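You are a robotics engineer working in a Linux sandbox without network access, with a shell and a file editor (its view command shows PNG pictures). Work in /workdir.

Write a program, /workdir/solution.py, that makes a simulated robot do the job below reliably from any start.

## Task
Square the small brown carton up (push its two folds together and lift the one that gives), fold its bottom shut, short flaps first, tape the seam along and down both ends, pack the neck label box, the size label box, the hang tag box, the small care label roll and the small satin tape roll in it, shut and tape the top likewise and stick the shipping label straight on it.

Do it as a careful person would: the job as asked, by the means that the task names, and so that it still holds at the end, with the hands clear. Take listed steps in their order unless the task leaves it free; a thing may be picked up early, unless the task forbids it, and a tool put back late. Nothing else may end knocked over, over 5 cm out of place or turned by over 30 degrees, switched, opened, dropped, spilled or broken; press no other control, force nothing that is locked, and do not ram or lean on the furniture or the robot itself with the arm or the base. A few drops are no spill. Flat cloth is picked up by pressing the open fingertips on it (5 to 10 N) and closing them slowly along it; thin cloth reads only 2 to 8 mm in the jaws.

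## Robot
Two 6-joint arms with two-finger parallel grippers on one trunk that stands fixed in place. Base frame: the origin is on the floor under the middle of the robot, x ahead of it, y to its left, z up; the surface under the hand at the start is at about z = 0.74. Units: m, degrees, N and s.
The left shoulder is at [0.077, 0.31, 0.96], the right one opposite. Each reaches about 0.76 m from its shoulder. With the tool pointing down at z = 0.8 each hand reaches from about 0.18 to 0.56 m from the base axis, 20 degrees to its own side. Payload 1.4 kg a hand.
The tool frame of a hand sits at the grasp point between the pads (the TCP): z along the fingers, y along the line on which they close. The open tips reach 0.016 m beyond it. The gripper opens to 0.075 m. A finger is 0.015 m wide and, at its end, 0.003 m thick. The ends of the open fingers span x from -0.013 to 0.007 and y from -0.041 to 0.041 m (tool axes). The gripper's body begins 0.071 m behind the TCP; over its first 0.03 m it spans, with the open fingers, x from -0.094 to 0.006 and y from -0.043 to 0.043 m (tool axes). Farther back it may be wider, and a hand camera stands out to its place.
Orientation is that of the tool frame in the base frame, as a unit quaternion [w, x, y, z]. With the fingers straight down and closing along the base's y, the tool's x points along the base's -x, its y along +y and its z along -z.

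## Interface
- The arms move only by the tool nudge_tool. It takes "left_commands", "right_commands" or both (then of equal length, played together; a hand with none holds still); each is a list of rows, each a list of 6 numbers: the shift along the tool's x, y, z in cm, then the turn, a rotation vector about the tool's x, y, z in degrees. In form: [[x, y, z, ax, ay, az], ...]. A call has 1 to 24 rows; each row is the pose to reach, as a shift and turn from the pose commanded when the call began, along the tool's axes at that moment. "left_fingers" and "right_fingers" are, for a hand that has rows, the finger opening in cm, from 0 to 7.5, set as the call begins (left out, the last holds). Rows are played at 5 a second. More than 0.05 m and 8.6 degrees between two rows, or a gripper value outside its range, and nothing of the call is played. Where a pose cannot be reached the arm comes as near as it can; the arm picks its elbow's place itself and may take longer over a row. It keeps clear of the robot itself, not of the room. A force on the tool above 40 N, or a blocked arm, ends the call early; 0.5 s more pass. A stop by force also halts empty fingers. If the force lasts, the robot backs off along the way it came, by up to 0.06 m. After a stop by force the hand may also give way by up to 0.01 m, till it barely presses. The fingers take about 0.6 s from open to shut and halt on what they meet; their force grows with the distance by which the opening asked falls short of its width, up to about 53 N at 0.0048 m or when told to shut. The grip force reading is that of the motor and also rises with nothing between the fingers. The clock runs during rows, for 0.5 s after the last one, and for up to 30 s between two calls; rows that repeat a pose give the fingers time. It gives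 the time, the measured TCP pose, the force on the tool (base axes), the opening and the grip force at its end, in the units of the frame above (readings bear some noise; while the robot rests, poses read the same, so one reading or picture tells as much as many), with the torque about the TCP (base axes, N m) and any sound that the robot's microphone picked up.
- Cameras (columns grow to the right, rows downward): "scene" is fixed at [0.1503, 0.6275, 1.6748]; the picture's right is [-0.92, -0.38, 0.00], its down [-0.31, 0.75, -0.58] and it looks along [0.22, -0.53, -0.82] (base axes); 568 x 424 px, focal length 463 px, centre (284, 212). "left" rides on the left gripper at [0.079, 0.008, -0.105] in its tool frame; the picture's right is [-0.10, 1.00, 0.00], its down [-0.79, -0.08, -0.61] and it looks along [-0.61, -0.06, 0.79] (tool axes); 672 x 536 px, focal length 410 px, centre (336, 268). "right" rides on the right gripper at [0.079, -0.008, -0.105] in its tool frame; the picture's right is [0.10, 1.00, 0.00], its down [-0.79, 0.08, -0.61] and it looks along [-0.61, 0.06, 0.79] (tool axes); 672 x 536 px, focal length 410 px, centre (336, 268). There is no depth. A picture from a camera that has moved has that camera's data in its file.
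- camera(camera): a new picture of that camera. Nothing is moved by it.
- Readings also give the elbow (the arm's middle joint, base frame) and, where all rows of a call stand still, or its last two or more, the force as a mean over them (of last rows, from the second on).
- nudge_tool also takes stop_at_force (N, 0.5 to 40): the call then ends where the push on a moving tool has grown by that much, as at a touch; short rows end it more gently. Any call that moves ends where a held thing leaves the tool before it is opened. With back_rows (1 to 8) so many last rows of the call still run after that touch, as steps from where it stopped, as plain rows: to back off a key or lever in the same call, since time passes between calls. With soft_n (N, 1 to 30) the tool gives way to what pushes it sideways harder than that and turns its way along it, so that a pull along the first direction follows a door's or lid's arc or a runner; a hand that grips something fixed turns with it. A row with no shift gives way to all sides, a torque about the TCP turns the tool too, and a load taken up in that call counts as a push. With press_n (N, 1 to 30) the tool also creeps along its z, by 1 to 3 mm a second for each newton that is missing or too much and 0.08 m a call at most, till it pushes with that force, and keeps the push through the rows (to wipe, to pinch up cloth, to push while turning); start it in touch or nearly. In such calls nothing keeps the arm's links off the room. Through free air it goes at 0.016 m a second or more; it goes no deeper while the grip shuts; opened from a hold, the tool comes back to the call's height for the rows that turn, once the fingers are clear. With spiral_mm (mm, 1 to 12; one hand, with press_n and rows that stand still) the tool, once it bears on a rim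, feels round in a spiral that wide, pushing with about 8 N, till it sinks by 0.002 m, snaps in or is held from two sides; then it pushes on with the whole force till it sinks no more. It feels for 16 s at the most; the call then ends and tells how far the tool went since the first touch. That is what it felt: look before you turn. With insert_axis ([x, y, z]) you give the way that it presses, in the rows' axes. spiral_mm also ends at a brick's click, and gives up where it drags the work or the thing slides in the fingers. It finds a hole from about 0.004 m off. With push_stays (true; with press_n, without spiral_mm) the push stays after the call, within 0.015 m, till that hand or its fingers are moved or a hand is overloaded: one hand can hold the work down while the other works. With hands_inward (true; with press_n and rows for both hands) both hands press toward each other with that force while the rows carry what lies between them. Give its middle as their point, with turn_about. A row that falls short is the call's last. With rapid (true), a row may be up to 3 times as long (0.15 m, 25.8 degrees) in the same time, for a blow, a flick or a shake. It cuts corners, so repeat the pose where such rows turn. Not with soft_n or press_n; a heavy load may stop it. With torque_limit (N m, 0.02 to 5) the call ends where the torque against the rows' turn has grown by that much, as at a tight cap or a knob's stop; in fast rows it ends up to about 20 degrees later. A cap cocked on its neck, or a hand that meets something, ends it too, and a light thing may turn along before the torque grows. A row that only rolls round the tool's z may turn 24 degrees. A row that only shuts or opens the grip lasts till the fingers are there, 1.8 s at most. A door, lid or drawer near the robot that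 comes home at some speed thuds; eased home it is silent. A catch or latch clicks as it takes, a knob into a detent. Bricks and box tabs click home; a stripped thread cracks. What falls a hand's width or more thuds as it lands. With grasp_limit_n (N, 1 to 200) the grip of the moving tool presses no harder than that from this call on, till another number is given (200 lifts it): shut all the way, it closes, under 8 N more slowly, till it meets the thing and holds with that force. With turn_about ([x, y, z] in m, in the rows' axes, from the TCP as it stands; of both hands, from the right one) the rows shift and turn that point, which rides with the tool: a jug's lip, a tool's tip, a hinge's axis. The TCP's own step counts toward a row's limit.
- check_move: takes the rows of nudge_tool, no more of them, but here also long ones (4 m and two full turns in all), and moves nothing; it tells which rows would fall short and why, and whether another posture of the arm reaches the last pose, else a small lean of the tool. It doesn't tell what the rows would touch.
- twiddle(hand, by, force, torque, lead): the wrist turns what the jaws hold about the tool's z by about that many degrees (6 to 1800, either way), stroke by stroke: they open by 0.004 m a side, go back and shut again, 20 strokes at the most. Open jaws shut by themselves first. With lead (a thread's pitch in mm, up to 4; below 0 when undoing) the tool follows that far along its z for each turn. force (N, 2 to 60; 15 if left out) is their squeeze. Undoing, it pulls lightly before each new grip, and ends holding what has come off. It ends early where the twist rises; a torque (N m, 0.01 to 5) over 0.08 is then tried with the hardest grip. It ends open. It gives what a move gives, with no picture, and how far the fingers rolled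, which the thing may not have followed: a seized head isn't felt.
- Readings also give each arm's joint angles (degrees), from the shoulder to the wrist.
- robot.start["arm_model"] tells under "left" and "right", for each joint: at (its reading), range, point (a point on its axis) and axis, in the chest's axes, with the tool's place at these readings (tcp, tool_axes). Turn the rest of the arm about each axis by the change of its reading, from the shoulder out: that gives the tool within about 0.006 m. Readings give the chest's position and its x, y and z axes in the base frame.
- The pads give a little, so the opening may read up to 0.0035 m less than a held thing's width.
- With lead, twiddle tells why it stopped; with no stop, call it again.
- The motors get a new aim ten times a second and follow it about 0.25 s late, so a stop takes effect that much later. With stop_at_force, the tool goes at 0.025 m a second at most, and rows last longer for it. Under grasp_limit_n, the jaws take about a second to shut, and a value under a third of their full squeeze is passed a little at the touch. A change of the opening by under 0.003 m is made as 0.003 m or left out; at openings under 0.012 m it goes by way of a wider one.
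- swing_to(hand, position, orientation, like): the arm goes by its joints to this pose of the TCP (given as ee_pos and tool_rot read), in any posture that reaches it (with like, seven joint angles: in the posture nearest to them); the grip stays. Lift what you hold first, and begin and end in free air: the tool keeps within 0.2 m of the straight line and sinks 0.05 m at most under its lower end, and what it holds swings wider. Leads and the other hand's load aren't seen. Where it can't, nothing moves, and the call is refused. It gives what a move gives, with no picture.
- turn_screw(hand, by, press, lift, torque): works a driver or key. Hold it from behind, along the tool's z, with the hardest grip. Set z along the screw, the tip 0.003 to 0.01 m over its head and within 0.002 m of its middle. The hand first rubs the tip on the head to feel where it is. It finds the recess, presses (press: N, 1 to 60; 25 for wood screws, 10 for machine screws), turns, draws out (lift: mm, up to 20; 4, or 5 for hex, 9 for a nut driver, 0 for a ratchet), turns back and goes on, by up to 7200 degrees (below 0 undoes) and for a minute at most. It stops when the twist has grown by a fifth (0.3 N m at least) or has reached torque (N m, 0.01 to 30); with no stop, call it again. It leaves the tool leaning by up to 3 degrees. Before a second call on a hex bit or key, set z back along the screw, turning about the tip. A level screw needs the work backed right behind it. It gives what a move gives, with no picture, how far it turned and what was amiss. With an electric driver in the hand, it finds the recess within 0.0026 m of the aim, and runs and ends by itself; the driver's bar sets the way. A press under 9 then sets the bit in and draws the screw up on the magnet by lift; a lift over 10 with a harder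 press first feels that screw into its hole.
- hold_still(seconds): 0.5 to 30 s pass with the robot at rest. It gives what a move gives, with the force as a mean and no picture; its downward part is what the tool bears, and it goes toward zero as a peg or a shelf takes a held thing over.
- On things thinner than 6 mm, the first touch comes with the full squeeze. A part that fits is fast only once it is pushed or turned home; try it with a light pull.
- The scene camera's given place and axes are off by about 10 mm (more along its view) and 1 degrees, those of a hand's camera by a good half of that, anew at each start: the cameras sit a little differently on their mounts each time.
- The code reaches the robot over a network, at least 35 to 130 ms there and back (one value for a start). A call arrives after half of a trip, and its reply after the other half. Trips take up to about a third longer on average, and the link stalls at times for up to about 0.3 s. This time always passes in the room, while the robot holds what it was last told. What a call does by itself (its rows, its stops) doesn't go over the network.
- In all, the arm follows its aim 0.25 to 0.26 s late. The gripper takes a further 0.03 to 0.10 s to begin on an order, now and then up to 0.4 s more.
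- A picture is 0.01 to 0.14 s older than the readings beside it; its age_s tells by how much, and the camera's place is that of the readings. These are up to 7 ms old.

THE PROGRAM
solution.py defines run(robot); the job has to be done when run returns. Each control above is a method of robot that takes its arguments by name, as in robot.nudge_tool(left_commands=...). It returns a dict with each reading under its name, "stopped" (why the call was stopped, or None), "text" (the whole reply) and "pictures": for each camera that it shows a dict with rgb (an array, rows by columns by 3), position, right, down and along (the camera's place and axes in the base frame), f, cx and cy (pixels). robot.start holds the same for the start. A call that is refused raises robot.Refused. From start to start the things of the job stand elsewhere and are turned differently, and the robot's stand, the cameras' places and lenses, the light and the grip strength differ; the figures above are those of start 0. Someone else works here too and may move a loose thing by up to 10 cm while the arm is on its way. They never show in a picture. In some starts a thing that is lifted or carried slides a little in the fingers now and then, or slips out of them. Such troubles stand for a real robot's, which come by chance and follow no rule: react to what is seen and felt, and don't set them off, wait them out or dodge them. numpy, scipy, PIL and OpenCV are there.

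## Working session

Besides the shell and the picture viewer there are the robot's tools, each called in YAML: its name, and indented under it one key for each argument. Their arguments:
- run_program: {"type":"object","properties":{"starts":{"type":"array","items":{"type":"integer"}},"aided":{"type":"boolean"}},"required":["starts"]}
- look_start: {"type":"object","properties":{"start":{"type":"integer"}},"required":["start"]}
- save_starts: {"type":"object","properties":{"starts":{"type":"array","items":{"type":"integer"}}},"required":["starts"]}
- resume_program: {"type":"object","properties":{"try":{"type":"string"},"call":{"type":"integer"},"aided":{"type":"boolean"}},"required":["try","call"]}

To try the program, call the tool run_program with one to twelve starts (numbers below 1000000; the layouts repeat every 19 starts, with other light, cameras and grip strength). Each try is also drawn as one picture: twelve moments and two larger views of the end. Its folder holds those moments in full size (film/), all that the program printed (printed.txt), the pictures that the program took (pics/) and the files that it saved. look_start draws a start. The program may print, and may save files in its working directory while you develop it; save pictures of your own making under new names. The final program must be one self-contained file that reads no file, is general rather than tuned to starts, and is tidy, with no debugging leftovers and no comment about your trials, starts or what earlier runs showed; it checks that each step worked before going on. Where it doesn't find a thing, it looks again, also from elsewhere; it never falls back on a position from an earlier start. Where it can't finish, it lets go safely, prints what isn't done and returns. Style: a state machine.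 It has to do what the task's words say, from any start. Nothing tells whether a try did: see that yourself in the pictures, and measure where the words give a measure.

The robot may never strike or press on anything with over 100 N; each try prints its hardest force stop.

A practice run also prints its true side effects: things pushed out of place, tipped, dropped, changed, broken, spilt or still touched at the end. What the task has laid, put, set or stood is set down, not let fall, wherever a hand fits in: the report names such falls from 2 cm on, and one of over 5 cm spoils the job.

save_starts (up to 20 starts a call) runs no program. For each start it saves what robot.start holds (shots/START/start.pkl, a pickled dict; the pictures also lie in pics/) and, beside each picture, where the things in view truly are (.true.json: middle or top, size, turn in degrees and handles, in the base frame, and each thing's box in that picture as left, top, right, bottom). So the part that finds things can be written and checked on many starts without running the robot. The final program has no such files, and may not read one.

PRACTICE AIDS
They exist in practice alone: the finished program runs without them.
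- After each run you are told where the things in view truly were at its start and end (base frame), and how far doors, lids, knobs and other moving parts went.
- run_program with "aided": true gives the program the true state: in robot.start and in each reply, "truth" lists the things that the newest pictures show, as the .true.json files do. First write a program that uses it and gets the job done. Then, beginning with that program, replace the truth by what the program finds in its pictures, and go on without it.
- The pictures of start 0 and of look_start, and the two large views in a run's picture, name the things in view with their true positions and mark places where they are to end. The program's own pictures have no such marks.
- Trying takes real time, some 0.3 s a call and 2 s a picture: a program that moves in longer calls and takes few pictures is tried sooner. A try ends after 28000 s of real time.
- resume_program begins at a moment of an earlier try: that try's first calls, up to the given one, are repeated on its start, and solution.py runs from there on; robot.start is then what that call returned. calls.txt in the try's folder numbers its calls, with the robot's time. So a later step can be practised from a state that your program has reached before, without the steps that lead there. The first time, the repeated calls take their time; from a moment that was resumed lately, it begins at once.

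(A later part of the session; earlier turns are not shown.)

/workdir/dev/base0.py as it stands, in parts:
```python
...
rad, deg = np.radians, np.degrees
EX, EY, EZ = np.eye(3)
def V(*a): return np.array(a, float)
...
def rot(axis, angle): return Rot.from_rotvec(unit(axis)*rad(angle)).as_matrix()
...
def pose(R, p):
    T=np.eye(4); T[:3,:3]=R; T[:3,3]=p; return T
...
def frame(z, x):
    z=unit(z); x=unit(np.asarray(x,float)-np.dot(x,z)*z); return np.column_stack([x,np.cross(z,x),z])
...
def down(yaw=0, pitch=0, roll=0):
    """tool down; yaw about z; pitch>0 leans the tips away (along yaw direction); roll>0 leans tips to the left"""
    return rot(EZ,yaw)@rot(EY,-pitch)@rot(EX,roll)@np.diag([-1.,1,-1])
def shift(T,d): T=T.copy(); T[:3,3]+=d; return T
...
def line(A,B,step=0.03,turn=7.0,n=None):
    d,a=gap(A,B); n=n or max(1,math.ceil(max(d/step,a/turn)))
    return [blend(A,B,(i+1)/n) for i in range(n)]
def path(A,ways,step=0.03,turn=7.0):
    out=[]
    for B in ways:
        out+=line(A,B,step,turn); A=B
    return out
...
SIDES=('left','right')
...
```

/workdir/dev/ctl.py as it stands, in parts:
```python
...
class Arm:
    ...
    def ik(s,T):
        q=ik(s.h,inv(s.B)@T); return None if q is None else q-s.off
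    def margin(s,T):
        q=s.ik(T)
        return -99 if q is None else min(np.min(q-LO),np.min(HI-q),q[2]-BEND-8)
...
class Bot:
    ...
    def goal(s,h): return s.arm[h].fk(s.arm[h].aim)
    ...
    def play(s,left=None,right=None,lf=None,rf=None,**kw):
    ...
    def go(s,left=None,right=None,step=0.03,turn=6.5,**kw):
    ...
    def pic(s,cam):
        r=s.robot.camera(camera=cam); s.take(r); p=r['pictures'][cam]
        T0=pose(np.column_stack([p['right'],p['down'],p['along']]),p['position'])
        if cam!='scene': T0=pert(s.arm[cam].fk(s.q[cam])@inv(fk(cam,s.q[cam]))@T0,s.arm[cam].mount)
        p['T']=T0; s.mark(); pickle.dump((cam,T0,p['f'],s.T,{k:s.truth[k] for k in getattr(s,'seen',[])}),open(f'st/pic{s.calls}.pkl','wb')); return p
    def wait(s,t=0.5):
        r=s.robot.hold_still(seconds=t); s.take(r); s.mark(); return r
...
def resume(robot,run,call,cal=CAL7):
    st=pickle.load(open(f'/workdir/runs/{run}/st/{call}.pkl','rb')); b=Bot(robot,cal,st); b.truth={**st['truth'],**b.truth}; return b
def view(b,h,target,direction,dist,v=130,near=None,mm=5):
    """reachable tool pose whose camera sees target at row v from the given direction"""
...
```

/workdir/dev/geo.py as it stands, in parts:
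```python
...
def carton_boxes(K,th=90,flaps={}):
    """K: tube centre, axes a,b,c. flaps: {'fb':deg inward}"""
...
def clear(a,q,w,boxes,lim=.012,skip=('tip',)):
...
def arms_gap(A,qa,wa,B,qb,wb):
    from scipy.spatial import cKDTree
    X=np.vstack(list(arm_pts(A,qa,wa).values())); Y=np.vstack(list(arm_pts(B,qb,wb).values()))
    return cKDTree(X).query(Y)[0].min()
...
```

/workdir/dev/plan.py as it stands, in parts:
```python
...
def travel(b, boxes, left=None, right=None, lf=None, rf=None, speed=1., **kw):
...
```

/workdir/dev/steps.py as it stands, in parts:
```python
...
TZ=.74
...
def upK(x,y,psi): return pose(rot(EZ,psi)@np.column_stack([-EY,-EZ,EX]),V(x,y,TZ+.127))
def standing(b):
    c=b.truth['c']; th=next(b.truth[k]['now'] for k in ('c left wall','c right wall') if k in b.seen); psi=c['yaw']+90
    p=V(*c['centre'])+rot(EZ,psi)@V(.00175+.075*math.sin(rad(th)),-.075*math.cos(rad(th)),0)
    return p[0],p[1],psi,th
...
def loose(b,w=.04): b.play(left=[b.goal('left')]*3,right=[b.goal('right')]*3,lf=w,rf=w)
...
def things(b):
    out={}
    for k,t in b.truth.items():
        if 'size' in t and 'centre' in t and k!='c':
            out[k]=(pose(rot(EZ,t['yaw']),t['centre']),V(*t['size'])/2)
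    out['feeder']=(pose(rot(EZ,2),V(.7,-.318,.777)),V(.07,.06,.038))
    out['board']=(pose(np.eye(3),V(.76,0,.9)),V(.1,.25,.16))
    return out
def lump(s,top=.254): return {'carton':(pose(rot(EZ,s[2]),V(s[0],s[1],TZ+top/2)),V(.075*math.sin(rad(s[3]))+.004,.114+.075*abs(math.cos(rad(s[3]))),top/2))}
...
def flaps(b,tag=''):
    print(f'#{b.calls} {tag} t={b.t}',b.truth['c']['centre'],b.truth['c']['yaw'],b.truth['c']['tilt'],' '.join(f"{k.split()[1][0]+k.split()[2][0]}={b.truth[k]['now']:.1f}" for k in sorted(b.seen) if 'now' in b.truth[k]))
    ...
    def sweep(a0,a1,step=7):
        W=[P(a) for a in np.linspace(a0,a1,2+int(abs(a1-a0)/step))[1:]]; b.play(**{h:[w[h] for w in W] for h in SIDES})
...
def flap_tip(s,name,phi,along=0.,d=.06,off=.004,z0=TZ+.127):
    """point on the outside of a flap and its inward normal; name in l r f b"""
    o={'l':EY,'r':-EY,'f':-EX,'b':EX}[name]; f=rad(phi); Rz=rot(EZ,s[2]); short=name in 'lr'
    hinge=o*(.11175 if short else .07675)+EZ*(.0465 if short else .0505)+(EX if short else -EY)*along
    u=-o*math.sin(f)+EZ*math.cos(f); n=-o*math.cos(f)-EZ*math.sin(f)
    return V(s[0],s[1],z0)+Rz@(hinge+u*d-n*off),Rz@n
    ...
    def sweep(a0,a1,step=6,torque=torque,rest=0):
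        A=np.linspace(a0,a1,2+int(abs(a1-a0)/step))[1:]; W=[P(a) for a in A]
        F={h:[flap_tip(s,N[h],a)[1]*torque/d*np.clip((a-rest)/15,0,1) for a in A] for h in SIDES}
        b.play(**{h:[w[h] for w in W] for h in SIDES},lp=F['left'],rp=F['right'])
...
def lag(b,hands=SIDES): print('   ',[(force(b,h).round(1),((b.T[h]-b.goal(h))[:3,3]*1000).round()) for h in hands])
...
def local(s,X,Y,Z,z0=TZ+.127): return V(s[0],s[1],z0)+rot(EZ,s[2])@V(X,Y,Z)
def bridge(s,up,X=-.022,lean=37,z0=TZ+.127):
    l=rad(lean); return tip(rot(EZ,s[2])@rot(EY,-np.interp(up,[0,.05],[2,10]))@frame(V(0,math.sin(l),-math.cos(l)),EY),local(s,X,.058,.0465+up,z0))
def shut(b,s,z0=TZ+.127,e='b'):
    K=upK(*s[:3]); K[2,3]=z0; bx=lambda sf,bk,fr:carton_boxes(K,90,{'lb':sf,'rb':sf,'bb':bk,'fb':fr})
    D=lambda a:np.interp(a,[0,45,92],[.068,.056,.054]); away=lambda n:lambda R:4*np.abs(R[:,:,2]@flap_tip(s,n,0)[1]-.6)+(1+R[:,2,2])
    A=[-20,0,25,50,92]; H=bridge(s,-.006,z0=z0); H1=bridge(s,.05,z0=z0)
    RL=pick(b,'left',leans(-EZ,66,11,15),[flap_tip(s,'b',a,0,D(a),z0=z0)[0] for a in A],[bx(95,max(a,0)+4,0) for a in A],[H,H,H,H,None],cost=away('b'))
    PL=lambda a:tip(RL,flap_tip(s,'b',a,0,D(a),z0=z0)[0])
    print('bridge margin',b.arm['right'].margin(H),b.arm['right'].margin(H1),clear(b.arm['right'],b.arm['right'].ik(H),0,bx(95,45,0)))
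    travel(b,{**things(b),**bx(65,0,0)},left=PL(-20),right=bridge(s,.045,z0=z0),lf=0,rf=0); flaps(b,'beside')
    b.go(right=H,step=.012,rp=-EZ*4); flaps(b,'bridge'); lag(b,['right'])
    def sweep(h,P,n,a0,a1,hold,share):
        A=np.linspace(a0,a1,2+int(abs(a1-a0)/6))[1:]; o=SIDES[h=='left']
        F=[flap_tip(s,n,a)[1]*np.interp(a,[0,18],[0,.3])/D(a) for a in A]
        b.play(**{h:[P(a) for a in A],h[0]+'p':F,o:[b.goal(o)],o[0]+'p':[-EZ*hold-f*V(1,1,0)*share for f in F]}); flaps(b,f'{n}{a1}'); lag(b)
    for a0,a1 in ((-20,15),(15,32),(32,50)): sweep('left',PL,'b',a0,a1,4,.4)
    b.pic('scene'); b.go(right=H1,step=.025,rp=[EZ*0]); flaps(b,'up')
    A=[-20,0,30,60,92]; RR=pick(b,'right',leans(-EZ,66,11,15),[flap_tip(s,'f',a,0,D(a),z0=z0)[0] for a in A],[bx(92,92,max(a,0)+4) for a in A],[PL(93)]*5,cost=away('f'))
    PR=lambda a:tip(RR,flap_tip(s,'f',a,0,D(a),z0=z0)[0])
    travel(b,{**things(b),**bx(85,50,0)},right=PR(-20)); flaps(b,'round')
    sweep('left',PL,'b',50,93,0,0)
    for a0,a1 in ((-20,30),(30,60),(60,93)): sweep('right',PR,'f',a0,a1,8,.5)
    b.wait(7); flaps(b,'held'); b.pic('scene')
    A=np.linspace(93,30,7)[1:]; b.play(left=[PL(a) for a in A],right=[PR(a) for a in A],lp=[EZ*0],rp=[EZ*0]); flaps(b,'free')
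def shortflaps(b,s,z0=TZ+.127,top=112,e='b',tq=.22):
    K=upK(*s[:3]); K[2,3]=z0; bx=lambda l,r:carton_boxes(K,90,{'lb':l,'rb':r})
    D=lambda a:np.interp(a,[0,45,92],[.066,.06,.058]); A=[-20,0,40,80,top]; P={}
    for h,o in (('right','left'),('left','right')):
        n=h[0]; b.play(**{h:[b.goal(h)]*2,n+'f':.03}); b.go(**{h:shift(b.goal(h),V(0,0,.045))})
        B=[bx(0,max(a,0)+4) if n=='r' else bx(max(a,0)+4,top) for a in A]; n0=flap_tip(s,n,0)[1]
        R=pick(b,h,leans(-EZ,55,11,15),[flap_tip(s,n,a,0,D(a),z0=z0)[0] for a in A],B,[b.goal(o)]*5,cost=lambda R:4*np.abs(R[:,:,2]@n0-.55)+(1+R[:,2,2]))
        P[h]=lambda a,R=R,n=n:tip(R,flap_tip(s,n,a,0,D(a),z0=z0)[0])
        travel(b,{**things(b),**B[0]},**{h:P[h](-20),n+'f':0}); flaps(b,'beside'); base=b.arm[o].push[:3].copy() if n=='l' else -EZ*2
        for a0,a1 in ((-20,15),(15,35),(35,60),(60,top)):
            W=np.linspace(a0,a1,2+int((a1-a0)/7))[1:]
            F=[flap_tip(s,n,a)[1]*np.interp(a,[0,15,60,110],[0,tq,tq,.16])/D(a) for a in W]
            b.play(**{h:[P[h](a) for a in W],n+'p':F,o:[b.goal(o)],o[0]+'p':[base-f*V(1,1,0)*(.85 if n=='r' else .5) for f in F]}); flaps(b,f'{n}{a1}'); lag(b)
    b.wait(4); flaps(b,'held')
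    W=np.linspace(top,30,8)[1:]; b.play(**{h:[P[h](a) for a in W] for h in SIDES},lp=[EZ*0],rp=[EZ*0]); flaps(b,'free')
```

```bash
cd /workdir
python3 - <<'E'
s=open('dev/steps.py').read()
i=s.index('def shortflaps')
s=s[:i]+'''def ramp(s,n,a,lean=30,pitch=None,X=None,e=.021,z0=TZ+.127):
    sg=1 if n=='l' else -1; l=rad(lean)
    R=rot(EZ,s[2])@rot(EY,-pitch)@frame(V(0,sg*math.sin(l),-math.cos(l)),EY*sg); a0=43+lean
    p=flap_tip(s,n,min(a,a0),X,.0765,.002,z0)[0]-R@(V(-.003,0,.017)+e*V(-.677,0,-.736))
    if a>a0: p=p+flap_tip(s,n,a,X,.0765-e,.002,z0)[0]-flap_tip(s,n,a0,X,.0765-e,.002,z0)[0]
    return pose(R,p)
def ramp_force(s,n,a,tq=.22):
    g=np.interp(a,[0,60,90],[14,20,0]); n0=flap_tip(s,n,0)[1]
    return (n0*math.sin(rad(g))-EZ*math.cos(rad(g)))*np.interp(a,[0,20,45,110],[2.5,5,3.5,3.5])*tq/.22
def shortflaps(b,s,z0=TZ+.127,top=112):
    K=upK(*s[:3]); K[2,3]=z0; bx=lambda l,r:carton_boxes(K,90,{'lb':l,'rb':r}); arm=b.arm['right']
    for n in 'rl':
        if n=='r': P=lambda a:ramp(s,n,a,26,np.interp(a,[0,100],[24,12]),.01,z0=z0); end=top
        else: P=lambda a:ramp(s,n,a,np.interp(a,[60,92],[30,37]),np.interp(a,[0,80],[18,3]),np.interp(a,[0,1],[-.02,-.02]),z0=z0); end=98
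        B=bx(0,0 if n=='r' else 62)
        print([(round(arm.margin(P(a))),clear(arm,arm.ik(P(a)),0,bx(*((0,a) if n=='r' else (a,90))),.004)) for a in (0,40,70,end)])
        travel(b,{**things(b),**B},right=shift(P(0),EZ*.018),rf=0); flaps(b,'above'); b.go(right=P(0),step=.009,rp=-EZ*2); flaps(b,'on'); lag(b,['right'])
        for a0,a1 in ((0,18),(18,40),(40,70),(70,end)):
            W=np.linspace(a0,a1,2+int((a1-a0)/7))[1:]
            b.play(right=[P(a) for a in W],rp=[ramp_force(s,n,a)*(1.7 if n=='l' and a>75 else 1) for a in W]); flaps(b,f'{n}{a1}'); lag(b,['right'])
        if n=='r':
            b.wait(3); b.play(right=[P(a) for a in (100,88,76,64,52,40)],rp=[EZ*0]); flaps(b,'free'); s=standing(b)
'''
s=s.replace("H=bridge(s,-.006,z0=z0);","H=b.goal('right');")
s=s.replace("""left=PL(-20),right=bridge(s,.045,z0=z0),lf=0,rf=0); flaps(b,'beside')
    b.go(right=H,step=.012,rp=-EZ*4); flaps(b,'bridge'); lag(b,['right'])""","""left=PL(-20),lf=0); flaps(b,'beside')""")
s=s.replace("sweep('left',PL,'b',a0,a1,4,.4)","sweep('left',PL,'b',a0,a1,6,.4)")
open('dev/steps.py','w').write(s)
E
cat > solution.py <<'E'
import sys; sys.path.insert(0,'/workdir/dev')
from steps import *
def run(robot):
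    b=resume(robot,'031_start7',68); b.pic('scene')
    loose(b,.03); b.go(**{h:shift(b.goal(h),V(0,0,.045)) for h in SIDES})
    s=standing(b); travel(b,{**things(b),**lump(s)},left=view(b,'left',local(s,0,0,.05),V(.6,-.6,-.5),.36),lf=0)
    shortflaps(b,s); b.pic('left')
    if min(b.truth[f'c {k} bottom flap']['now'] for k in SIDES)<45 and b.t>100: return
    shut(b,standing(b))
E
python3 dev/dry.py 031_start7 68 2>&1 | grep -v '^#\|^   \|^  >' | tail -20
```

```text
dry ok, t= 64.4
[(21, [(1, 'finger', 'rb')]), (28, [(2, 'finger', 'rb')]), (31, []), (31, [])]
[(31, [(1, 'finger', 'lb')]), (17, [(3, 'finger', 'lb')]), (12, []), (13, [(-2, 'finger', 'rb'), (0, 'body', 'rb'), (0, 'j5', 'bb')])]
pick left [-0.01 -0.82 -0.57] [-0.25  0.56 -0.79] 33 11 15
bridge margin 12.822478557142361 11.880835197086512 [(-1, 'finger', 'rb'), (1, 'body', 'bb'), (3, 'body', 'rb'), (5, 'finger', 'lb'), (6, 'body', 'fb'), (10, 'body', 'fw')]
pick right [ 0.66  0.23 -0.72] [-0.74  0.34 -0.57] 50 13 39
```

resume_program:
  try: "031_start7"
  call: 68
  aided: true

```text
start 7: the program ran to its end; ended at 190 s after 34 calls; force stops 0; side effects: none; picture: runs/033_start7/film.png
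truly, at the start (base frame, m): small brown carton middle [0.335, -0.004, 0.742], turned -87.0 degrees; neck label box middle [0.322, 0.181, 0.757], turned -19.0 degrees; small brown carton inside top [0.29, -0.006, 0.818], turned -87.0 degrees; size label box middle [0.365, 0.431, 0.755], turned -167.0 degrees; hang tag box middle [0.584, 0.002, 0.758], turned -90.0 degrees; small care label roll middle [0.416, 0.265, 0.756], turned -94.0 degrees; small satin tape roll middle [0.654, 0.303, 0.756], turned -13.0 degrees; shipping label middle [0.667, -0.318, 0.815], turned -88.0 degrees; small brown carton front bottom flap middle [0.246, -0.008, 0.742], turned to 0.0 degrees (shut 90.0, open 0.0); small brown carton left bottom flap middle [0.248, 0.027, 0.748], turned to 0.0 degrees (shut 90.0, open 0.0); small brown carton left wall middle [0.333, 0.032, 0.748], turned to 2.0 degrees (shut 90.0, open 0.0); small brown carton back bottom flap middle [0.254, -0.158, 0.751], turned to 0.0 degrees (shut 90.0, open 0.0); small brown carton back wall middle [0.343, -0.153, 0.751], turned to 178.0 degrees (shut 90.0, open 0.0); small brown carton left top flap middle [0.418, 0.036, 0.748], turned to 0.0 degrees (shut 90.0, open 0.0); small brown carton front top flap middle [0.423, 0.001, 0.742], turned to 0.0 degrees (shut 90.0, open 0.0); small brown carton back top flap middle [0.431, -0.148, 0.751], turned to 0.0 degrees (shut 90.0, open 0.0)
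truly, at the end (base frame, m): small brown carton middle [0.313, -0.098, 0.866], turned -49.0 degrees; neck label box middle [0.27, 0.418, 0.757], turned -10.0 degrees; small brown carton inside top [0.371, -0.048, 0.911], turned -49.0 degrees; size label box middle [0.365, 0.431, 0.755], turned -167.0 degrees; hang tag box middle [0.54, 0.329, 0.758], turned -28.0 degrees; small care label roll middle [0.457, 0.421, 0.756], turned -94.0 degrees; small satin tape roll middle [0.654, 0.303, 0.756], turned -13.0 degrees; shipping label middle [0.667, -0.318, 0.815], turned -88.0 degrees; small brown carton back bottom flap middle [0.433, 0.001, 0.955], turned to -1.9 degrees (shut 90.0, open 0.0); small brown carton front bottom flap middle [0.314, -0.097, 0.955], turned to 1.4 degrees (shut 90.0, open 0.0); small brown carton left bottom flap middle [0.322, 0.009, 0.928], turned to 67.1 degrees (shut 90.0, open 0.0); small brown carton right bottom flap middle [0.423, -0.107, 0.928], turned to 67.1 degrees (shut 90.0, open 0.0); small brown carton back wall middle [0.432, 0.0, 0.866], turned to 91.5 degrees (shut 90.0, open 0.0); small brown carton left wall middle [0.3, 0.036, 0.866], turned to 88.5 degrees (shut 90.0, open 0.0); small brown carton right wall middle [0.446, -0.134, 0.866], turned to 88.5 degrees (shut 90.0, open 0.0); small brown carton back top flap middle [0.432, -0.001, 0.778], turned to 0.9 degrees (shut 90.0, open 0.0)
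truly, parts that move: small brown carton front bottom flap turns from 90 (shut) to 0 (open) degrees: 0 at the start, 0 to 4.6 on the way, 1.4 at the end; small brown carton left bottom flap turns from 90 (shut) to 0 (open) degrees: 0 at the start, -0.7 to 115.1 on the way, 67.1 at the end; small brown carton left wall turns from 90 (shut) to 0 (open) degrees: 2 at the start, 2 to 90.2 on the way, 88.5 at the end; small brown carton back bottom flap turns from 90 (shut) to 0 (open) degrees: 0 at the start, -5.8 to 4.1 on the way, -1.9 at the end; small brown carton back wall turns from 90 (shut) to 0 (open) degrees: 178 at the start, 89.8 to 178 on the way, 91.5 at the end; small brown carton left top flap turns from 90 (shut) to 0 (open) degrees: 0 at the start, -1.2 to 0 on the way, -1.2 at the end; small brown carton front top flap turns from 90 (shut) to 0 (open) degrees: 0 at the start, -0.2 to 5.3 on the way, 5.3 at the end; small brown carton back top flap turns from 90 (shut) to 0 (open) degrees: 0 at the start, -1.5 to 3.2 on the way, 0.9 at the end
 0.56 -0.79] 33 11 17
bridge margin 11.871638873315348 10.824659082240686 [(-2, 'finger', 'rb'), (2, 'body', 'fb'), (3, 'finger', 'lb'), (4, 'body', 'bb'), (4, 'body', 'rb'), (7, 'body', 'fw')]
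#89 beside t=162.1 [0.352, -0.063, 0.866] -46.0 90 bb=-5.8 bw=92.1 fb=0.1 ft=0.7 lb=111.2 lt=-1.2 lw=87.9 rb=105.9
#90 b15 t=163.9 [0.35, -0.065, 0.866] -45.0 90 bb=4.1 bw=92.5 fb=0.1 ft=2.5 lb=114.4 lt=-1.2 lw=87.5 rb=109.1
    [(array([-2.8, -2.3, -1.1]), array([-0.,  0., -0.])), (array([ 1.2, -0.5, -3.6]), array([ -1.,   0., -12.]))]
  >91 ['the right forearm leant on something, up to 6 N']
#91 b32 t=165.1 [0.35, -0.066, 0.866] -45.0 90 bb=3.9 bw=92.7 fb=0.1 ft=2.8 lb=114.6 lt=-1.2 lw=87.3 rb=109.2
    [(array([-4.4, -5.6, -4.4]), array([12.,  9., -1.])), (array([ 1.4, -0.3, -3.5]), array([ -2.,   0., -12.]))]
  >92 ['the right forearm leant on something, up to 5 N']
#92 b50 t=166.5 [0.347, -0.069, 0.866] -45.0 90 bb=1.4 bw=92.7 fb=0.1 ft=5.3 lb=115.1 lt=-1.2 lw=87.3 rb=109.5
    [(array([-5. , -5.5, -4.4]), array([19., 14., -7.])), (array([ 1.4, -0.3, -3.5]), array([ -3.,  -1., -12.]))]
#94 up t=168.0 [0.318, -0.094, 0.866] -46.0 90 bb=-1.8 bt=-1.5 bw=90.7 fb=0.1 lb=67.4 lw=89.3 rb=67.5 rw=89.3
pick right [ 0.66  0.23 -0.72] [-0.74  0.34 -0.57] 51 13 39
#95 round t=171.6 [0.317, -0.095, 0.866] -45.0 90 bb=-1.8 bt=-1.3 bw=91.1 fb=0.2 lb=67.4 lw=88.9 rb=67.4 rw=88.9
#96 b93 t=173.8 [0.312, -0.1, 0.866] -45.0 90 bb=-1.7 bt=-1.0 bw=91.3 fb=0.5 lb=67.3 lw=88.7 rb=67.3 rw=88.7
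    [(array([0.4, 0.6, 0.9]), array([ -9.,  12., -27.])), (array([-1.3, -1.2,  1.3]), array([ 1.,  2., -1.]))]
#97 f30 t=176.2 [0.312, -0.1, 0.866] -45.0 90 bb=-1.7 bt=-1.0 bw=91.3 fb=0.5 lb=67.3 lw=88.7 rb=67.3 rw=88.7
    [(array([-1.3,  1.5,  2.7]), array([-16.,  12., -37.])), (array([-1.3, -1.1,  1.7]), array([ 5.,  8., -3.]))]
#98 f60 t=178.0 [0.311, -0.101, 0.866] -45.0 90 bb=-1.7 bt=-1.0 bw=91.3 fb=0.5 lb=67.3 lw=88.7 rb=67.3 rw=88.7
    [(array([-0.6,  1.7,  2.6]), array([-17.,  13., -39.])), (array([-1.5, -1.2,  2.1]), array([ -7.,  -2., -20.]))]
#99 f93 t=179.8 [0.312, -0.099, 0.866] -45.0 90 bb=-1.7 bt=0.4 bw=91.1 fb=4.4 lb=67.3 lw=88.9 rb=67.3 rw=88.9
    [(array([0.1, 2.2, 2.9]), array([-15.,  15., -40.])), (array([ 1.5,  0.4, -4.3]), array([-13.,  -8., -15.]))]
#100 held t=187.4 [0.313, -0.099, 0.866] -45.0 90 bb=-1.7 bt=0.8 bw=91.0 fb=4.6 lb=67.3 lw=89.0 rb=67.3 rw=89.0
#102 free t=189.5 [0.313, -0.098, 0.866] -49.0 90 bb=-1.9 bt=0.9 bw=91.5 fb=1.4 lb=67.1 lw=88.5 rb=67.1 rw=88.5
```

```bash
cd /workdir; head -c 2200 runs/033_start7/printed.txt
```

```text
[(21, [(1, 'finger', 'rb')]), (28, [(2, 'finger', 'rb')]), (31, []), (31, [])]
#73 above t=131.4 [0.348, -0.066, 0.866] -46.0 90 bb=-5.4 bt=0.6 bw=90.6 fb=0.1 lb=0.6 lw=89.4 rb=-0.0 rt=0.9 rw=89.4
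#74 on t=132.4 [0.351, -0.066, 0.869] -45.0 90 bb=-5.4 bt=2.7 bw=90.7 fb=0.1 lb=0.6 lw=89.2 rb=-0.7 rt=0.9 rw=89.3
    [(array([ 0.5,  0.4, -4. ]), array([ 3., -2.,  4.]))]
#75 r18 t=133.6 [0.35, -0.064, 0.866] -45.0 90 bb=-5.4 bt=3.2 bw=91.0 fb=0.1 lb=0.6 lw=89.0 rb=13.4 rt=0.9 rw=89.0
    [(array([-1.4,  1. , -5.6]), array([ 3., -2.,  5.]))]
#76 r40 t=135.0 [0.349, -0.064, 0.866] -45.0 90 bb=-5.4 bt=3.2 bw=91.3 fb=0.1 lb=0.6 lw=88.7 rb=40.3 rt=0.9 rw=88.7
    [(array([ 0.4,  0.3, -5.3]), array([-0.,  3.,  3.]))]
#77 r70 t=136.6 [0.344, -0.061, 0.866] -45.0 90 bb=-5.4 bt=1.9 bw=93.2 fb=0.1 lb=0.6 lw=86.8 rb=74.7 rt=0.9 rw=86.8
    [(array([-1.4,  0.8, -3. ]), array([ 2., -1., -2.]))]
#78 r112 t=138.6 [0.344, -0.062, 0.866] -45.0 90 bb=-5.7 bt=1.2 bw=92.2 fb=0.1 ft=1.0 lb=0.6 rb=116.8 rt=0.9 rw=87.8
    [(array([-1.2,  0.6, -2.8]), array([ 2., -5., -1.]))]
#80 free t=144.2 [0.346, -0.062, 0.866] -45.0 90 bb=-5.7 bt=1.2 bw=92.6 fb=0.1 lb=0.6 lw=87.4 rb=67.5 rt=0.9 rw=87.4
[(30, [(-1, 'finger', 'lb')]), (17, [(1, 'finger', 'lb')]), (11, [(2, 'finger', 'lb')]), (12, [(-2, 'finger', 'rb'), (0, 'body', 'rb'), (1, 'j5', 'bb')])]
#82 above t=151.6 [0.346, -0.062, 0.866] -45.0 90 bb=-5.7 bw=92.6 fb=0.1 ft=0.9 lb=0.6 lt=-1.2 lw=87.4 rb=67.5 rw=87.4
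#83 on t=152.8 [0.346, -0.061, 0.868] -45.0 90 bb=-5.7 bw=92.6 fb=0.1 ft=0.3 lb=-0.7 lt=-1.2 lw=87.4 rb=67.4 rw=87.4
    [(array([ 0.9,  0.8, -3.5]), array([-5.,  1.,  3.]))]
#84 l18 t=154.0 [0.35, -0.061, 0.866] -45.0 90 bb=-5.7 bw=91.9 fb=0.1 ft=-0.2 lb=13.0 lt=-1.2 lw=88.1 rb=67.4 rw=88.1
    [(array([ 1.1, -1.7, -5.1]), array([-4.,  2.,  3.]))]
#85 l40 t=155.4 [0.353, -0.062, 0.866] -46.0 90 bb=-5.8 bw=90.7 fb=0.1 ft=-0.2 lb=39.7 lt=-1.2 lw=89.3 rb=67.4 rw=89.3
    [(array([-0. ,  0.4, -5.3]), array([ 2., -2.,  2.]))]
#86 l70 t=157.0 [0.353, -0.063, 0.866] -46.0 90 bb=-5.8 bw=91.8 fb=0.1 ft=-0.1 lb=72.2 lt=-1.2 lw=88.2 rb=69.9 rw=88.2
    [(array([ 0.9, -1.6, -2.4]), array([-1.,  2., -2.]))]
#87 l98 t=158.6 [0.352, -0.063, 0.866]
```

```bash
cd /workdir
python3 - <<'E'
s=open('dev/steps.py').read()
s=s.replace("H=b.goal('right'); H1=bridge(s,.05,z0=z0)","H=ramp(s,'l',103,31,6,-.017,z0=z0); H1=shift(ramp(s,'l',103,31,14,-.025,z0=z0),EZ*.06); b.go(right=H,step=.01,rp=-EZ*3.5); flaps(b,'bridge'); lag(b)")
s=s.replace("((-20,15),(15,32),(32,50)): sweep('left',PL,'b',a0,a1,6,.4)","((-20,15),(15,32),(32,48)): sweep('left',PL,'b',a0,a1,3.5,.3)")
s=s.replace("""    b.pic('scene'); b.go(right=H1,step=.025,rp=[EZ*0]); flaps(b,'up')
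""","""    b.pic('scene'); W=np.linspace(48,62,4)[1:]; b.play(right=line(H,H1,n=3),left=[PL(a) for a in W],rp=[EZ*0],lp=flap_tip(s,'b',62)[1]*5); flaps(b,'up'); lag(b)
    if b.truth['c back bottom flap']['now']<25 and b.calls>1 and not os.environ.get('DRY'): return
""").replace("bx(85,50,0)","bx(85,60,0)").replace("sweep('left',PL,'b',50,93,0,0)","sweep('left',PL,'b',62,93,0,0)")
open('dev/steps.py','w').write(s)
E
cat > solution.py <<'E'
import sys; sys.path.insert(0,'/workdir/dev')
from steps import *
def run(robot):
    b=resume(robot,'033_start7',86); b.pic('scene')
    shut(b,standing(b))
E
DRY=1 python3 dev/dry.py 033_start7 86 2>&1 | grep -v '^#\|^   \|^  >' | tail -20
```

```text
dry ok, t= 30.6
pick left [-0.01 -0.82 -0.57] [-0.5   0.5  -0.71] 31 10 17
bridge margin 18.733266010794452 19.25375759064694 [(1, 'body', 'bb'), (1, 'finger', 'rb'), (3, 'finger', 'lb'), (4, 'body', 'fb'), (9, 'body', 'rb'), (12, 'body', 'fw')]
pick right [ 0.66  0.23 -0.72] [-0.75  0.1  -0.65] 53 14 39
```

resume_program:
  try: "033_start7"
  call: 86
  aided: true

```text
start 7: the program ran to its end; ended at 167 s after 8 calls; force stops 0; side effects: ship carton back is still touched; picture: runs/034_start7/film.png
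truly, at the start (base frame, m): small brown carton middle [0.335, -0.004, 0.742], turned -87.0 degrees; neck label box middle [0.322, 0.181, 0.757], turned -19.0 degrees; small brown carton inside top [0.29, -0.006, 0.818], turned -87.0 degrees; size label box middle [0.365, 0.431, 0.755], turned -167.0 degrees; hang tag box middle [0.584, 0.002, 0.758], turned -90.0 degrees; small care label roll middle [0.416, 0.265, 0.756], turned -94.0 degrees; small satin tape roll middle [0.654, 0.303, 0.756], turned -13.0 degrees; shipping label middle [0.667, -0.318, 0.815], turned -88.0 degrees; small brown carton front bottom flap middle [0.246, -0.008, 0.742], turned to 0.0 degrees (shut 90.0, open 0.0); small brown carton left bottom flap middle [0.248, 0.027, 0.748], turned to 0.0 degrees (shut 90.0, open 0.0); small brown carton left wall middle [0.333, 0.032, 0.748], turned to 2.0 degrees (shut 90.0, open 0.0); small brown carton back bottom flap middle [0.254, -0.158, 0.751], turned to 0.0 degrees (shut 90.0, open 0.0); small brown carton back wall middle [0.343, -0.153, 0.751], turned to 178.0 degrees (shut 90.0, open 0.0); small brown carton left top flap middle [0.418, 0.036, 0.748], turned to 0.0 degrees (shut 90.0, open 0.0); small brown carton front top flap middle [0.423, 0.001, 0.742], turned to 0.0 degrees (shut 90.0, open 0.0); small brown carton back top flap middle [0.431, -0.148, 0.751], turned to 0.0 degrees (shut 90.0, open 0.0)
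truly, at the end (base frame, m): small brown carton middle [0.313, -0.093, 0.866], turned -51.0 degrees; neck label box middle [0.27, 0.418, 0.757], turned -10.0 degrees; small brown carton inside top [0.372, -0.044, 0.911], turned -51.0 degrees; size label box middle [0.365, 0.431, 0.755], turned -167.0 degrees; hang tag box middle [0.54, 0.329, 0.758], turned -28.0 degrees; small care label roll middle [0.457, 0.421, 0.756], turned -94.0 degrees; small satin tape roll middle [0.654, 0.303, 0.756], turned -13.0 degrees; shipping label middle [0.667, -0.318, 0.815], turned -88.0 degrees; small brown carton back bottom flap middle [0.431, 0.009, 0.955], turned to -2.7 degrees (shut 90.0, open 0.0); small brown carton left bottom flap middle [0.323, 0.018, 0.929], turned to 66.1 degrees (shut 90.0, open 0.0); small brown carton back wall middle [0.429, 0.008, 0.866], turned to 88.6 degrees (shut 90.0, open 0.0); small brown carton front bottom flap middle [0.313, -0.093, 0.955], turned to 0.1 degrees (shut 90.0, open 0.0); small brown carton left wall middle [0.3, 0.044, 0.866], turned to 91.4 degrees (shut 90.0, open 0.0); small brown carton right bottom flap middle [0.419, -0.102, 0.928], turned to 67.4 degrees (shut 90.0, open 0.0); small brown carton back top flap middle [0.43, 0.008, 0.778], turned to -1.3 degrees (shut 90.0, open 0.0); small brown carton right wall middle [0.442, -0.129, 0.866], turned to 91.4 degrees (shut 90.0, open 0.0)
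truly, parts that move: small brown carton front bottom flap turns from 90 (shut) to 0 (open) degrees: 0 at the start, 0 to 0.1 on the way, 0.1 at the end; small brown carton left bottom flap turns from 90 (shut) to 0 (open) degrees: 0 at the start, -0.7 to 113.3 on the way, 66.1 at the end; small brown carton left wall turns from 90 (shut) to 0 (open) degrees: 2 at the start, 2 to 91.5 on the way, 91.4 at the end; small brown carton back bottom flap turns from 90 (shut) to 0 (open) degrees: 0 at the start, -5.8 to 2.6 on the way, -2.7 at the end; small brown carton back wall turns from 90 (shut) to 0 (open) degrees: 178 at the start, 88.5 to 178 on the way, 88.6 at the end; small brown carton left top flap turns from 90 (shut) to 0 (open) degrees: 0 at the start, -1.2 to 0 on the way, -1.2 at the end; small brown carton front top flap turns from 90 (shut) to 0 (open) degrees: 0 at the start, -0.2 to 6.1 on the way, 6.1 at the end; small brown carton back top flap turns from 90 (shut) to 0 (open) degrees: 0 at the start, -1.3 to 3.2 on the way, -1.3 at the end
#88 bridge t=158.5 [0.353, -0.063, 0.866] -46.0 90 bb=-5.8 bw=91.7 fb=0.1 ft=-0.0 lb=107.2 lt=-1.2 lw=88.3 rb=95.0 rw=88.3
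    [(array([-0.6,  0.8,  0.9]), array([ 1.,  1., -3.])), (array([ 2.3, -0.3, -3.4]), array([-11.,   1.,   0.]))]
pick left [-0.01 -0.82 -0.57] [-0.5   0.5  -0.71] 31 10 17
bridge margin 18.733266010794452 19.25375759064694 [(1, 'body', 'bb'), (1, 'finger', 'rb'), (3, 'finger', 'lb'), (4, 'body', 'fb'), (9, 'body', 'rb'), (12, 'body', 'fw')]
#89 beside t=161.4 [0.353, -0.063, 0.866] -46.0 90 bb=-5.8 bw=91.7 fb=0.1 ft=-0.1 lb=109.2 lt=-1.2 lw=88.3 rb=97.0 rw=88.3
#90 b15 t=163.2 [0.348, -0.07, 0.866] -46.0 90 bb=1.3 bt=0.9 bw=91.8 fb=0.1 ft=3.7 lb=112.4 lt=-1.2 lw=88.2 rb=100.2
    [(array([-2.4, -1.9, -0.6]), array([-2., -2., -1.])), (array([ 1.4,  0.9, -3. ]), array([-6., -3., -7.]))]
#91 b32 t=164.4 [0.343, -0.075, 0.866] -45.0 90 bb=2.6 bt=0.3 bw=92.5 fb=0.1 ft=4.7 lb=113.2 lt=-1.2 lw=87.5 rb=100.6
    [(array([-3.4, -3.6, -2.6]), array([ 2.,  4., -5.])), (array([ 1.5,  1.1, -2.4]), array([-5., -4., -8.]))]
#92 b48 t=165.6 [0.341, -0.077, 0.866] -44.0 90 bb=0.7 bt=-0.8 bw=92.6 fb=0.1 ft=6.1 lb=113.3 lt=-1.2 lw=87.4 rb=100.7
    [(array([-3.6, -4.5, -3.1]), array([ 9., 10., -9.])), (array([ 1.2,  1.1, -2.5]), array([-4., -5., -9.]))]
#94 up t=167.1 [0.313, -0.093, 0.866] -51.0 90 bb=-2.7 bt=-1.3 bw=88.5 fb=0.1 lb=66.1 lt=-1.2 lw=91.5 rb=67.4 rw=91.5
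    [(array([-0.6, -0.1,  1. ]), array([-11.,   5., -21.])), (array([ 0. , -0.3,  0.9]), array([ 1., -0., -4.]))]
```

```bash
cd /workdir; ls runs/034_start7/pics runs/034_start7/film; python3 - <<'E'
import cv2,glob,numpy as np
a=cv2.imread(sorted(glob.glob('runs/034_start7/pics/*scene.png'))[-1]); f=[cv2.imread(x) for x in sorted(glob.glob('runs/034_start7/film/*.png'))[-3:-1]]
print(a.shape,f[0].shape)
A=cv2.resize(a[100:330,220:450],(690,690),interpolation=cv2.INTER_CUBIC); B=cv2.resize(f[1][30:260,180:410],(690,690),interpolation=cv2.INTER_CUBIC)
cv2.imwrite('tmp/m.png',(255*(np.hstack([A,B])/255)**.7).astype('u1'))
E
```

```text
runs/034_start7/film:
00_117s.png
01_124s.png
02_124s.png
03_131s.png
04_139s.png
05_150s.png
06_150s.png
07_157s.png
08_166s.png
09_166s.png
10_166s.png
11_167s.png

runs/034_start7/pics:
115_scene.json
115_scene.png
122_scene.json
122_scene.png
(424, 568, 3) (400, 640, 3)
```

View /workdir/tmp/m.png

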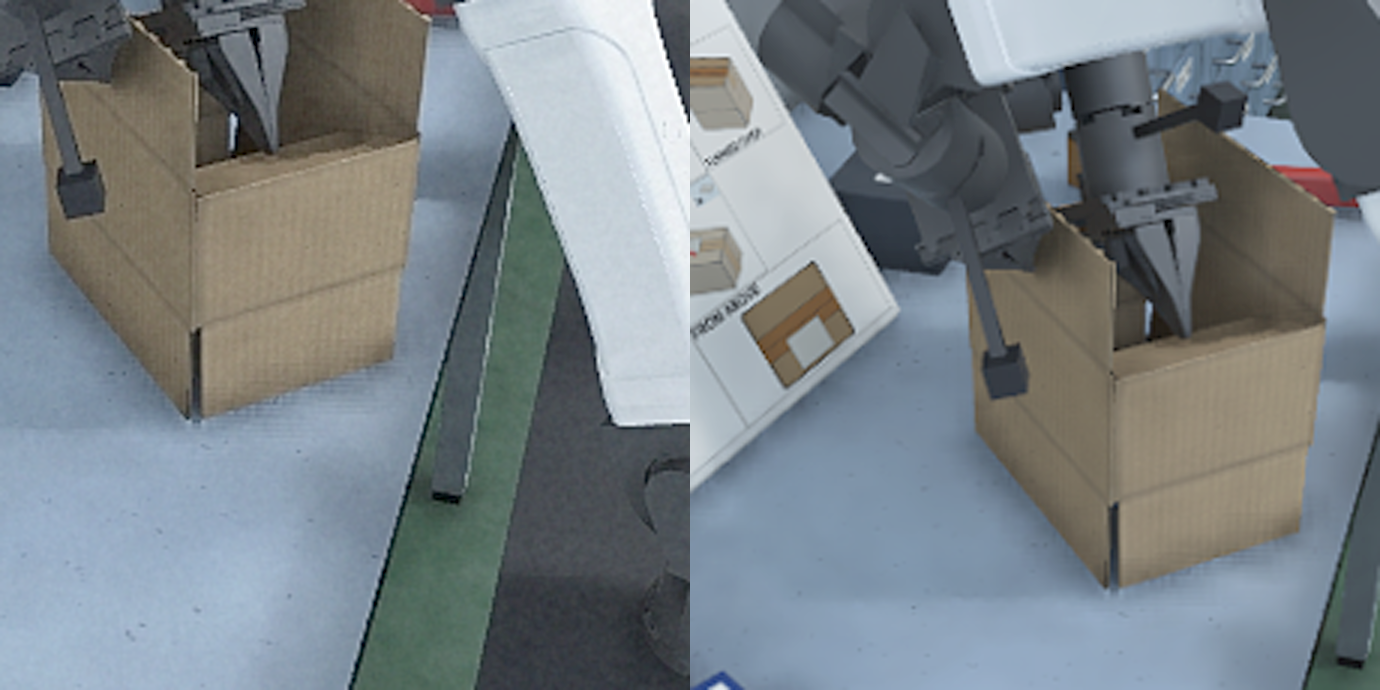

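```bash
cd /workdir
python3 - <<'E'
s=open('dev/steps.py').read()
s+='''
def ramp2(s,n,a,lean,pitch,along,e=.021,z0=TZ+.127):
    o={'l':EY,'r':-EY,'f':-EX,'b':EX}[n]; fw=EX if n in 'lr' else -EY; l=rad(lean)
    R=rot(np.cross(-EZ,fw),pitch)@frame(o*math.sin(l)-EZ*math.cos(l),o); side=-np.sign(R[2,1])*min(1,pitch/10)
    d=V(-.677,.13*side,-.736); c=V(-.003,.003*side,.017)+e*d; w=R@d; a0=90-deg(math.atan2(w[2],-w@o)); R=rot(EZ,s[2])@R
    p=flap_tip(s,n,min(a,a0),along,.0765,.002,z0)[0]-R@c
    if a>a0: k=.0765-e*math.hypot(w[2],w@o); p=p+flap_tip(s,n,a,along,k,.002,z0)[0]-flap_tip(s,n,a0,along,k,.002,z0)[0]
    return pose(R,p)
def long_force(s,n,a):
    g=np.interp(a,[0,50,90],[18,22,0]); n0=flap_tip(s,n,0)[1]
    return (n0*math.sin(rad(g))-EZ*math.cos(rad(g)))*np.interp(a,[0,14,40,70,93],[4,8.5,5.5,5.5,7])
def shut2(b,s,z0=TZ+.127,AL=-.085):
    K=upK(*s[:3]); K[2,3]=z0; bx=lambda sf,bk,fr:carton_boxes(K,90,{'lb':sf,'rb':sf,'bb':bk,'fb':fr}); arm=b.arm['left']
    H=ramp(s,'l',101,31,6,-.017,z0=z0); H1=shift(ramp(s,'l',103,31,20,-.04,z0=z0),EZ*.09+rot(EZ,s[2])@V(0,-.03,0)); b.go(right=H,step=.01,rp=-EZ*3.5); flaps(b,'bridge')
    for n in 'bf':
        P=lambda a:ramp2(s,n,a,17,np.interp(a,[0,60],[40,40]),AL if n=='b' else -.04,z0=z0)
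        B=lambda a:bx(95,a,0) if n=='b' else bx(88,55,a)
        print([(round(arm.margin(P(a))),clear(arm,arm.ik(P(a)),0,B(a),.005),round(1000*arms_gap(arm,arm.ik(P(a)),0,b.arm['right'],b.arm['right'].aim,0))) for a in (-5,25,48,70,92)])
        a0=round(b.truth[f"c {'back' if n=='b' else 'front'} bottom flap"]['now'])
        travel(b,{**things(b),**B(a0)},left=shift(P(a0),EZ*.018),lf=0); b.go(left=P(a0),step=.009,lp=-EZ*3); flaps(b,'on'); lag(b)
        for a0,a1 in ((a0,15),(15,30),(30,46),(46,62),(62,93)):
            W=np.linspace(a0,a1,2+int((a1-a0)/7))[1:]; extra=dict(right=line(H,H1,n=3),rp=[EZ*0]) if (n,a0)==('b',46) else {}
            b.play(left=[P(a) for a in W],lp=[long_force(s,n,a) for a in W],**extra); flaps(b,f'{n}{a1}'); lag(b)
            if a1==46 and b.truth[f"c {'back' if n=='b' else 'front'} bottom flap"]['now']<20 and not os.environ.get('DRY'): return
        if n=='b': travel(b,{**things(b),**B(90)},right=pose(down(-10,30),V(.42,-.33,.98)))
        b.wait(4); b.play(left=[P(a) for a in (82,70,58,46,36)],lp=[EZ*0]); flaps(b,'free'); s=standing(b); K=upK(*s[:3]); K[2,3]=z0
'''
open('dev/steps.py','w').write(s)
E
sed -i 's/shut(b/shut2(b/' solution.py
DRY=1 python3 dev/dry.py 033_start7 86 2>&1 | grep -v '^#\|^   \|^  >' | tail -20
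```

```text
dry ok, t= 43.0
[(26, [(1, 'finger', 'bb')], 6), (32, [(2, 'finger', 'bb')], 5), (36, [(4, 'finger', 'bb')], 14), (39, [(-1, 'finger', 'fb'), (4, 'finger', 'bb')], 30), (40, [(0, 'finger', 'fb'), (1, 'body', 'fb')], 24)]
[(27, [(1, 'finger', 'fb')], 226), (33, [(2, 'finger', 'fb')], 247), (36, [(4, 'finger', 'fb')], 265), (39, [(-1, 'finger', 'bb'), (4, 'finger', 'fb')], 281), (39, [(-1, 'finger', 'bb'), (0, 'body', 'bb')], 291)]
```

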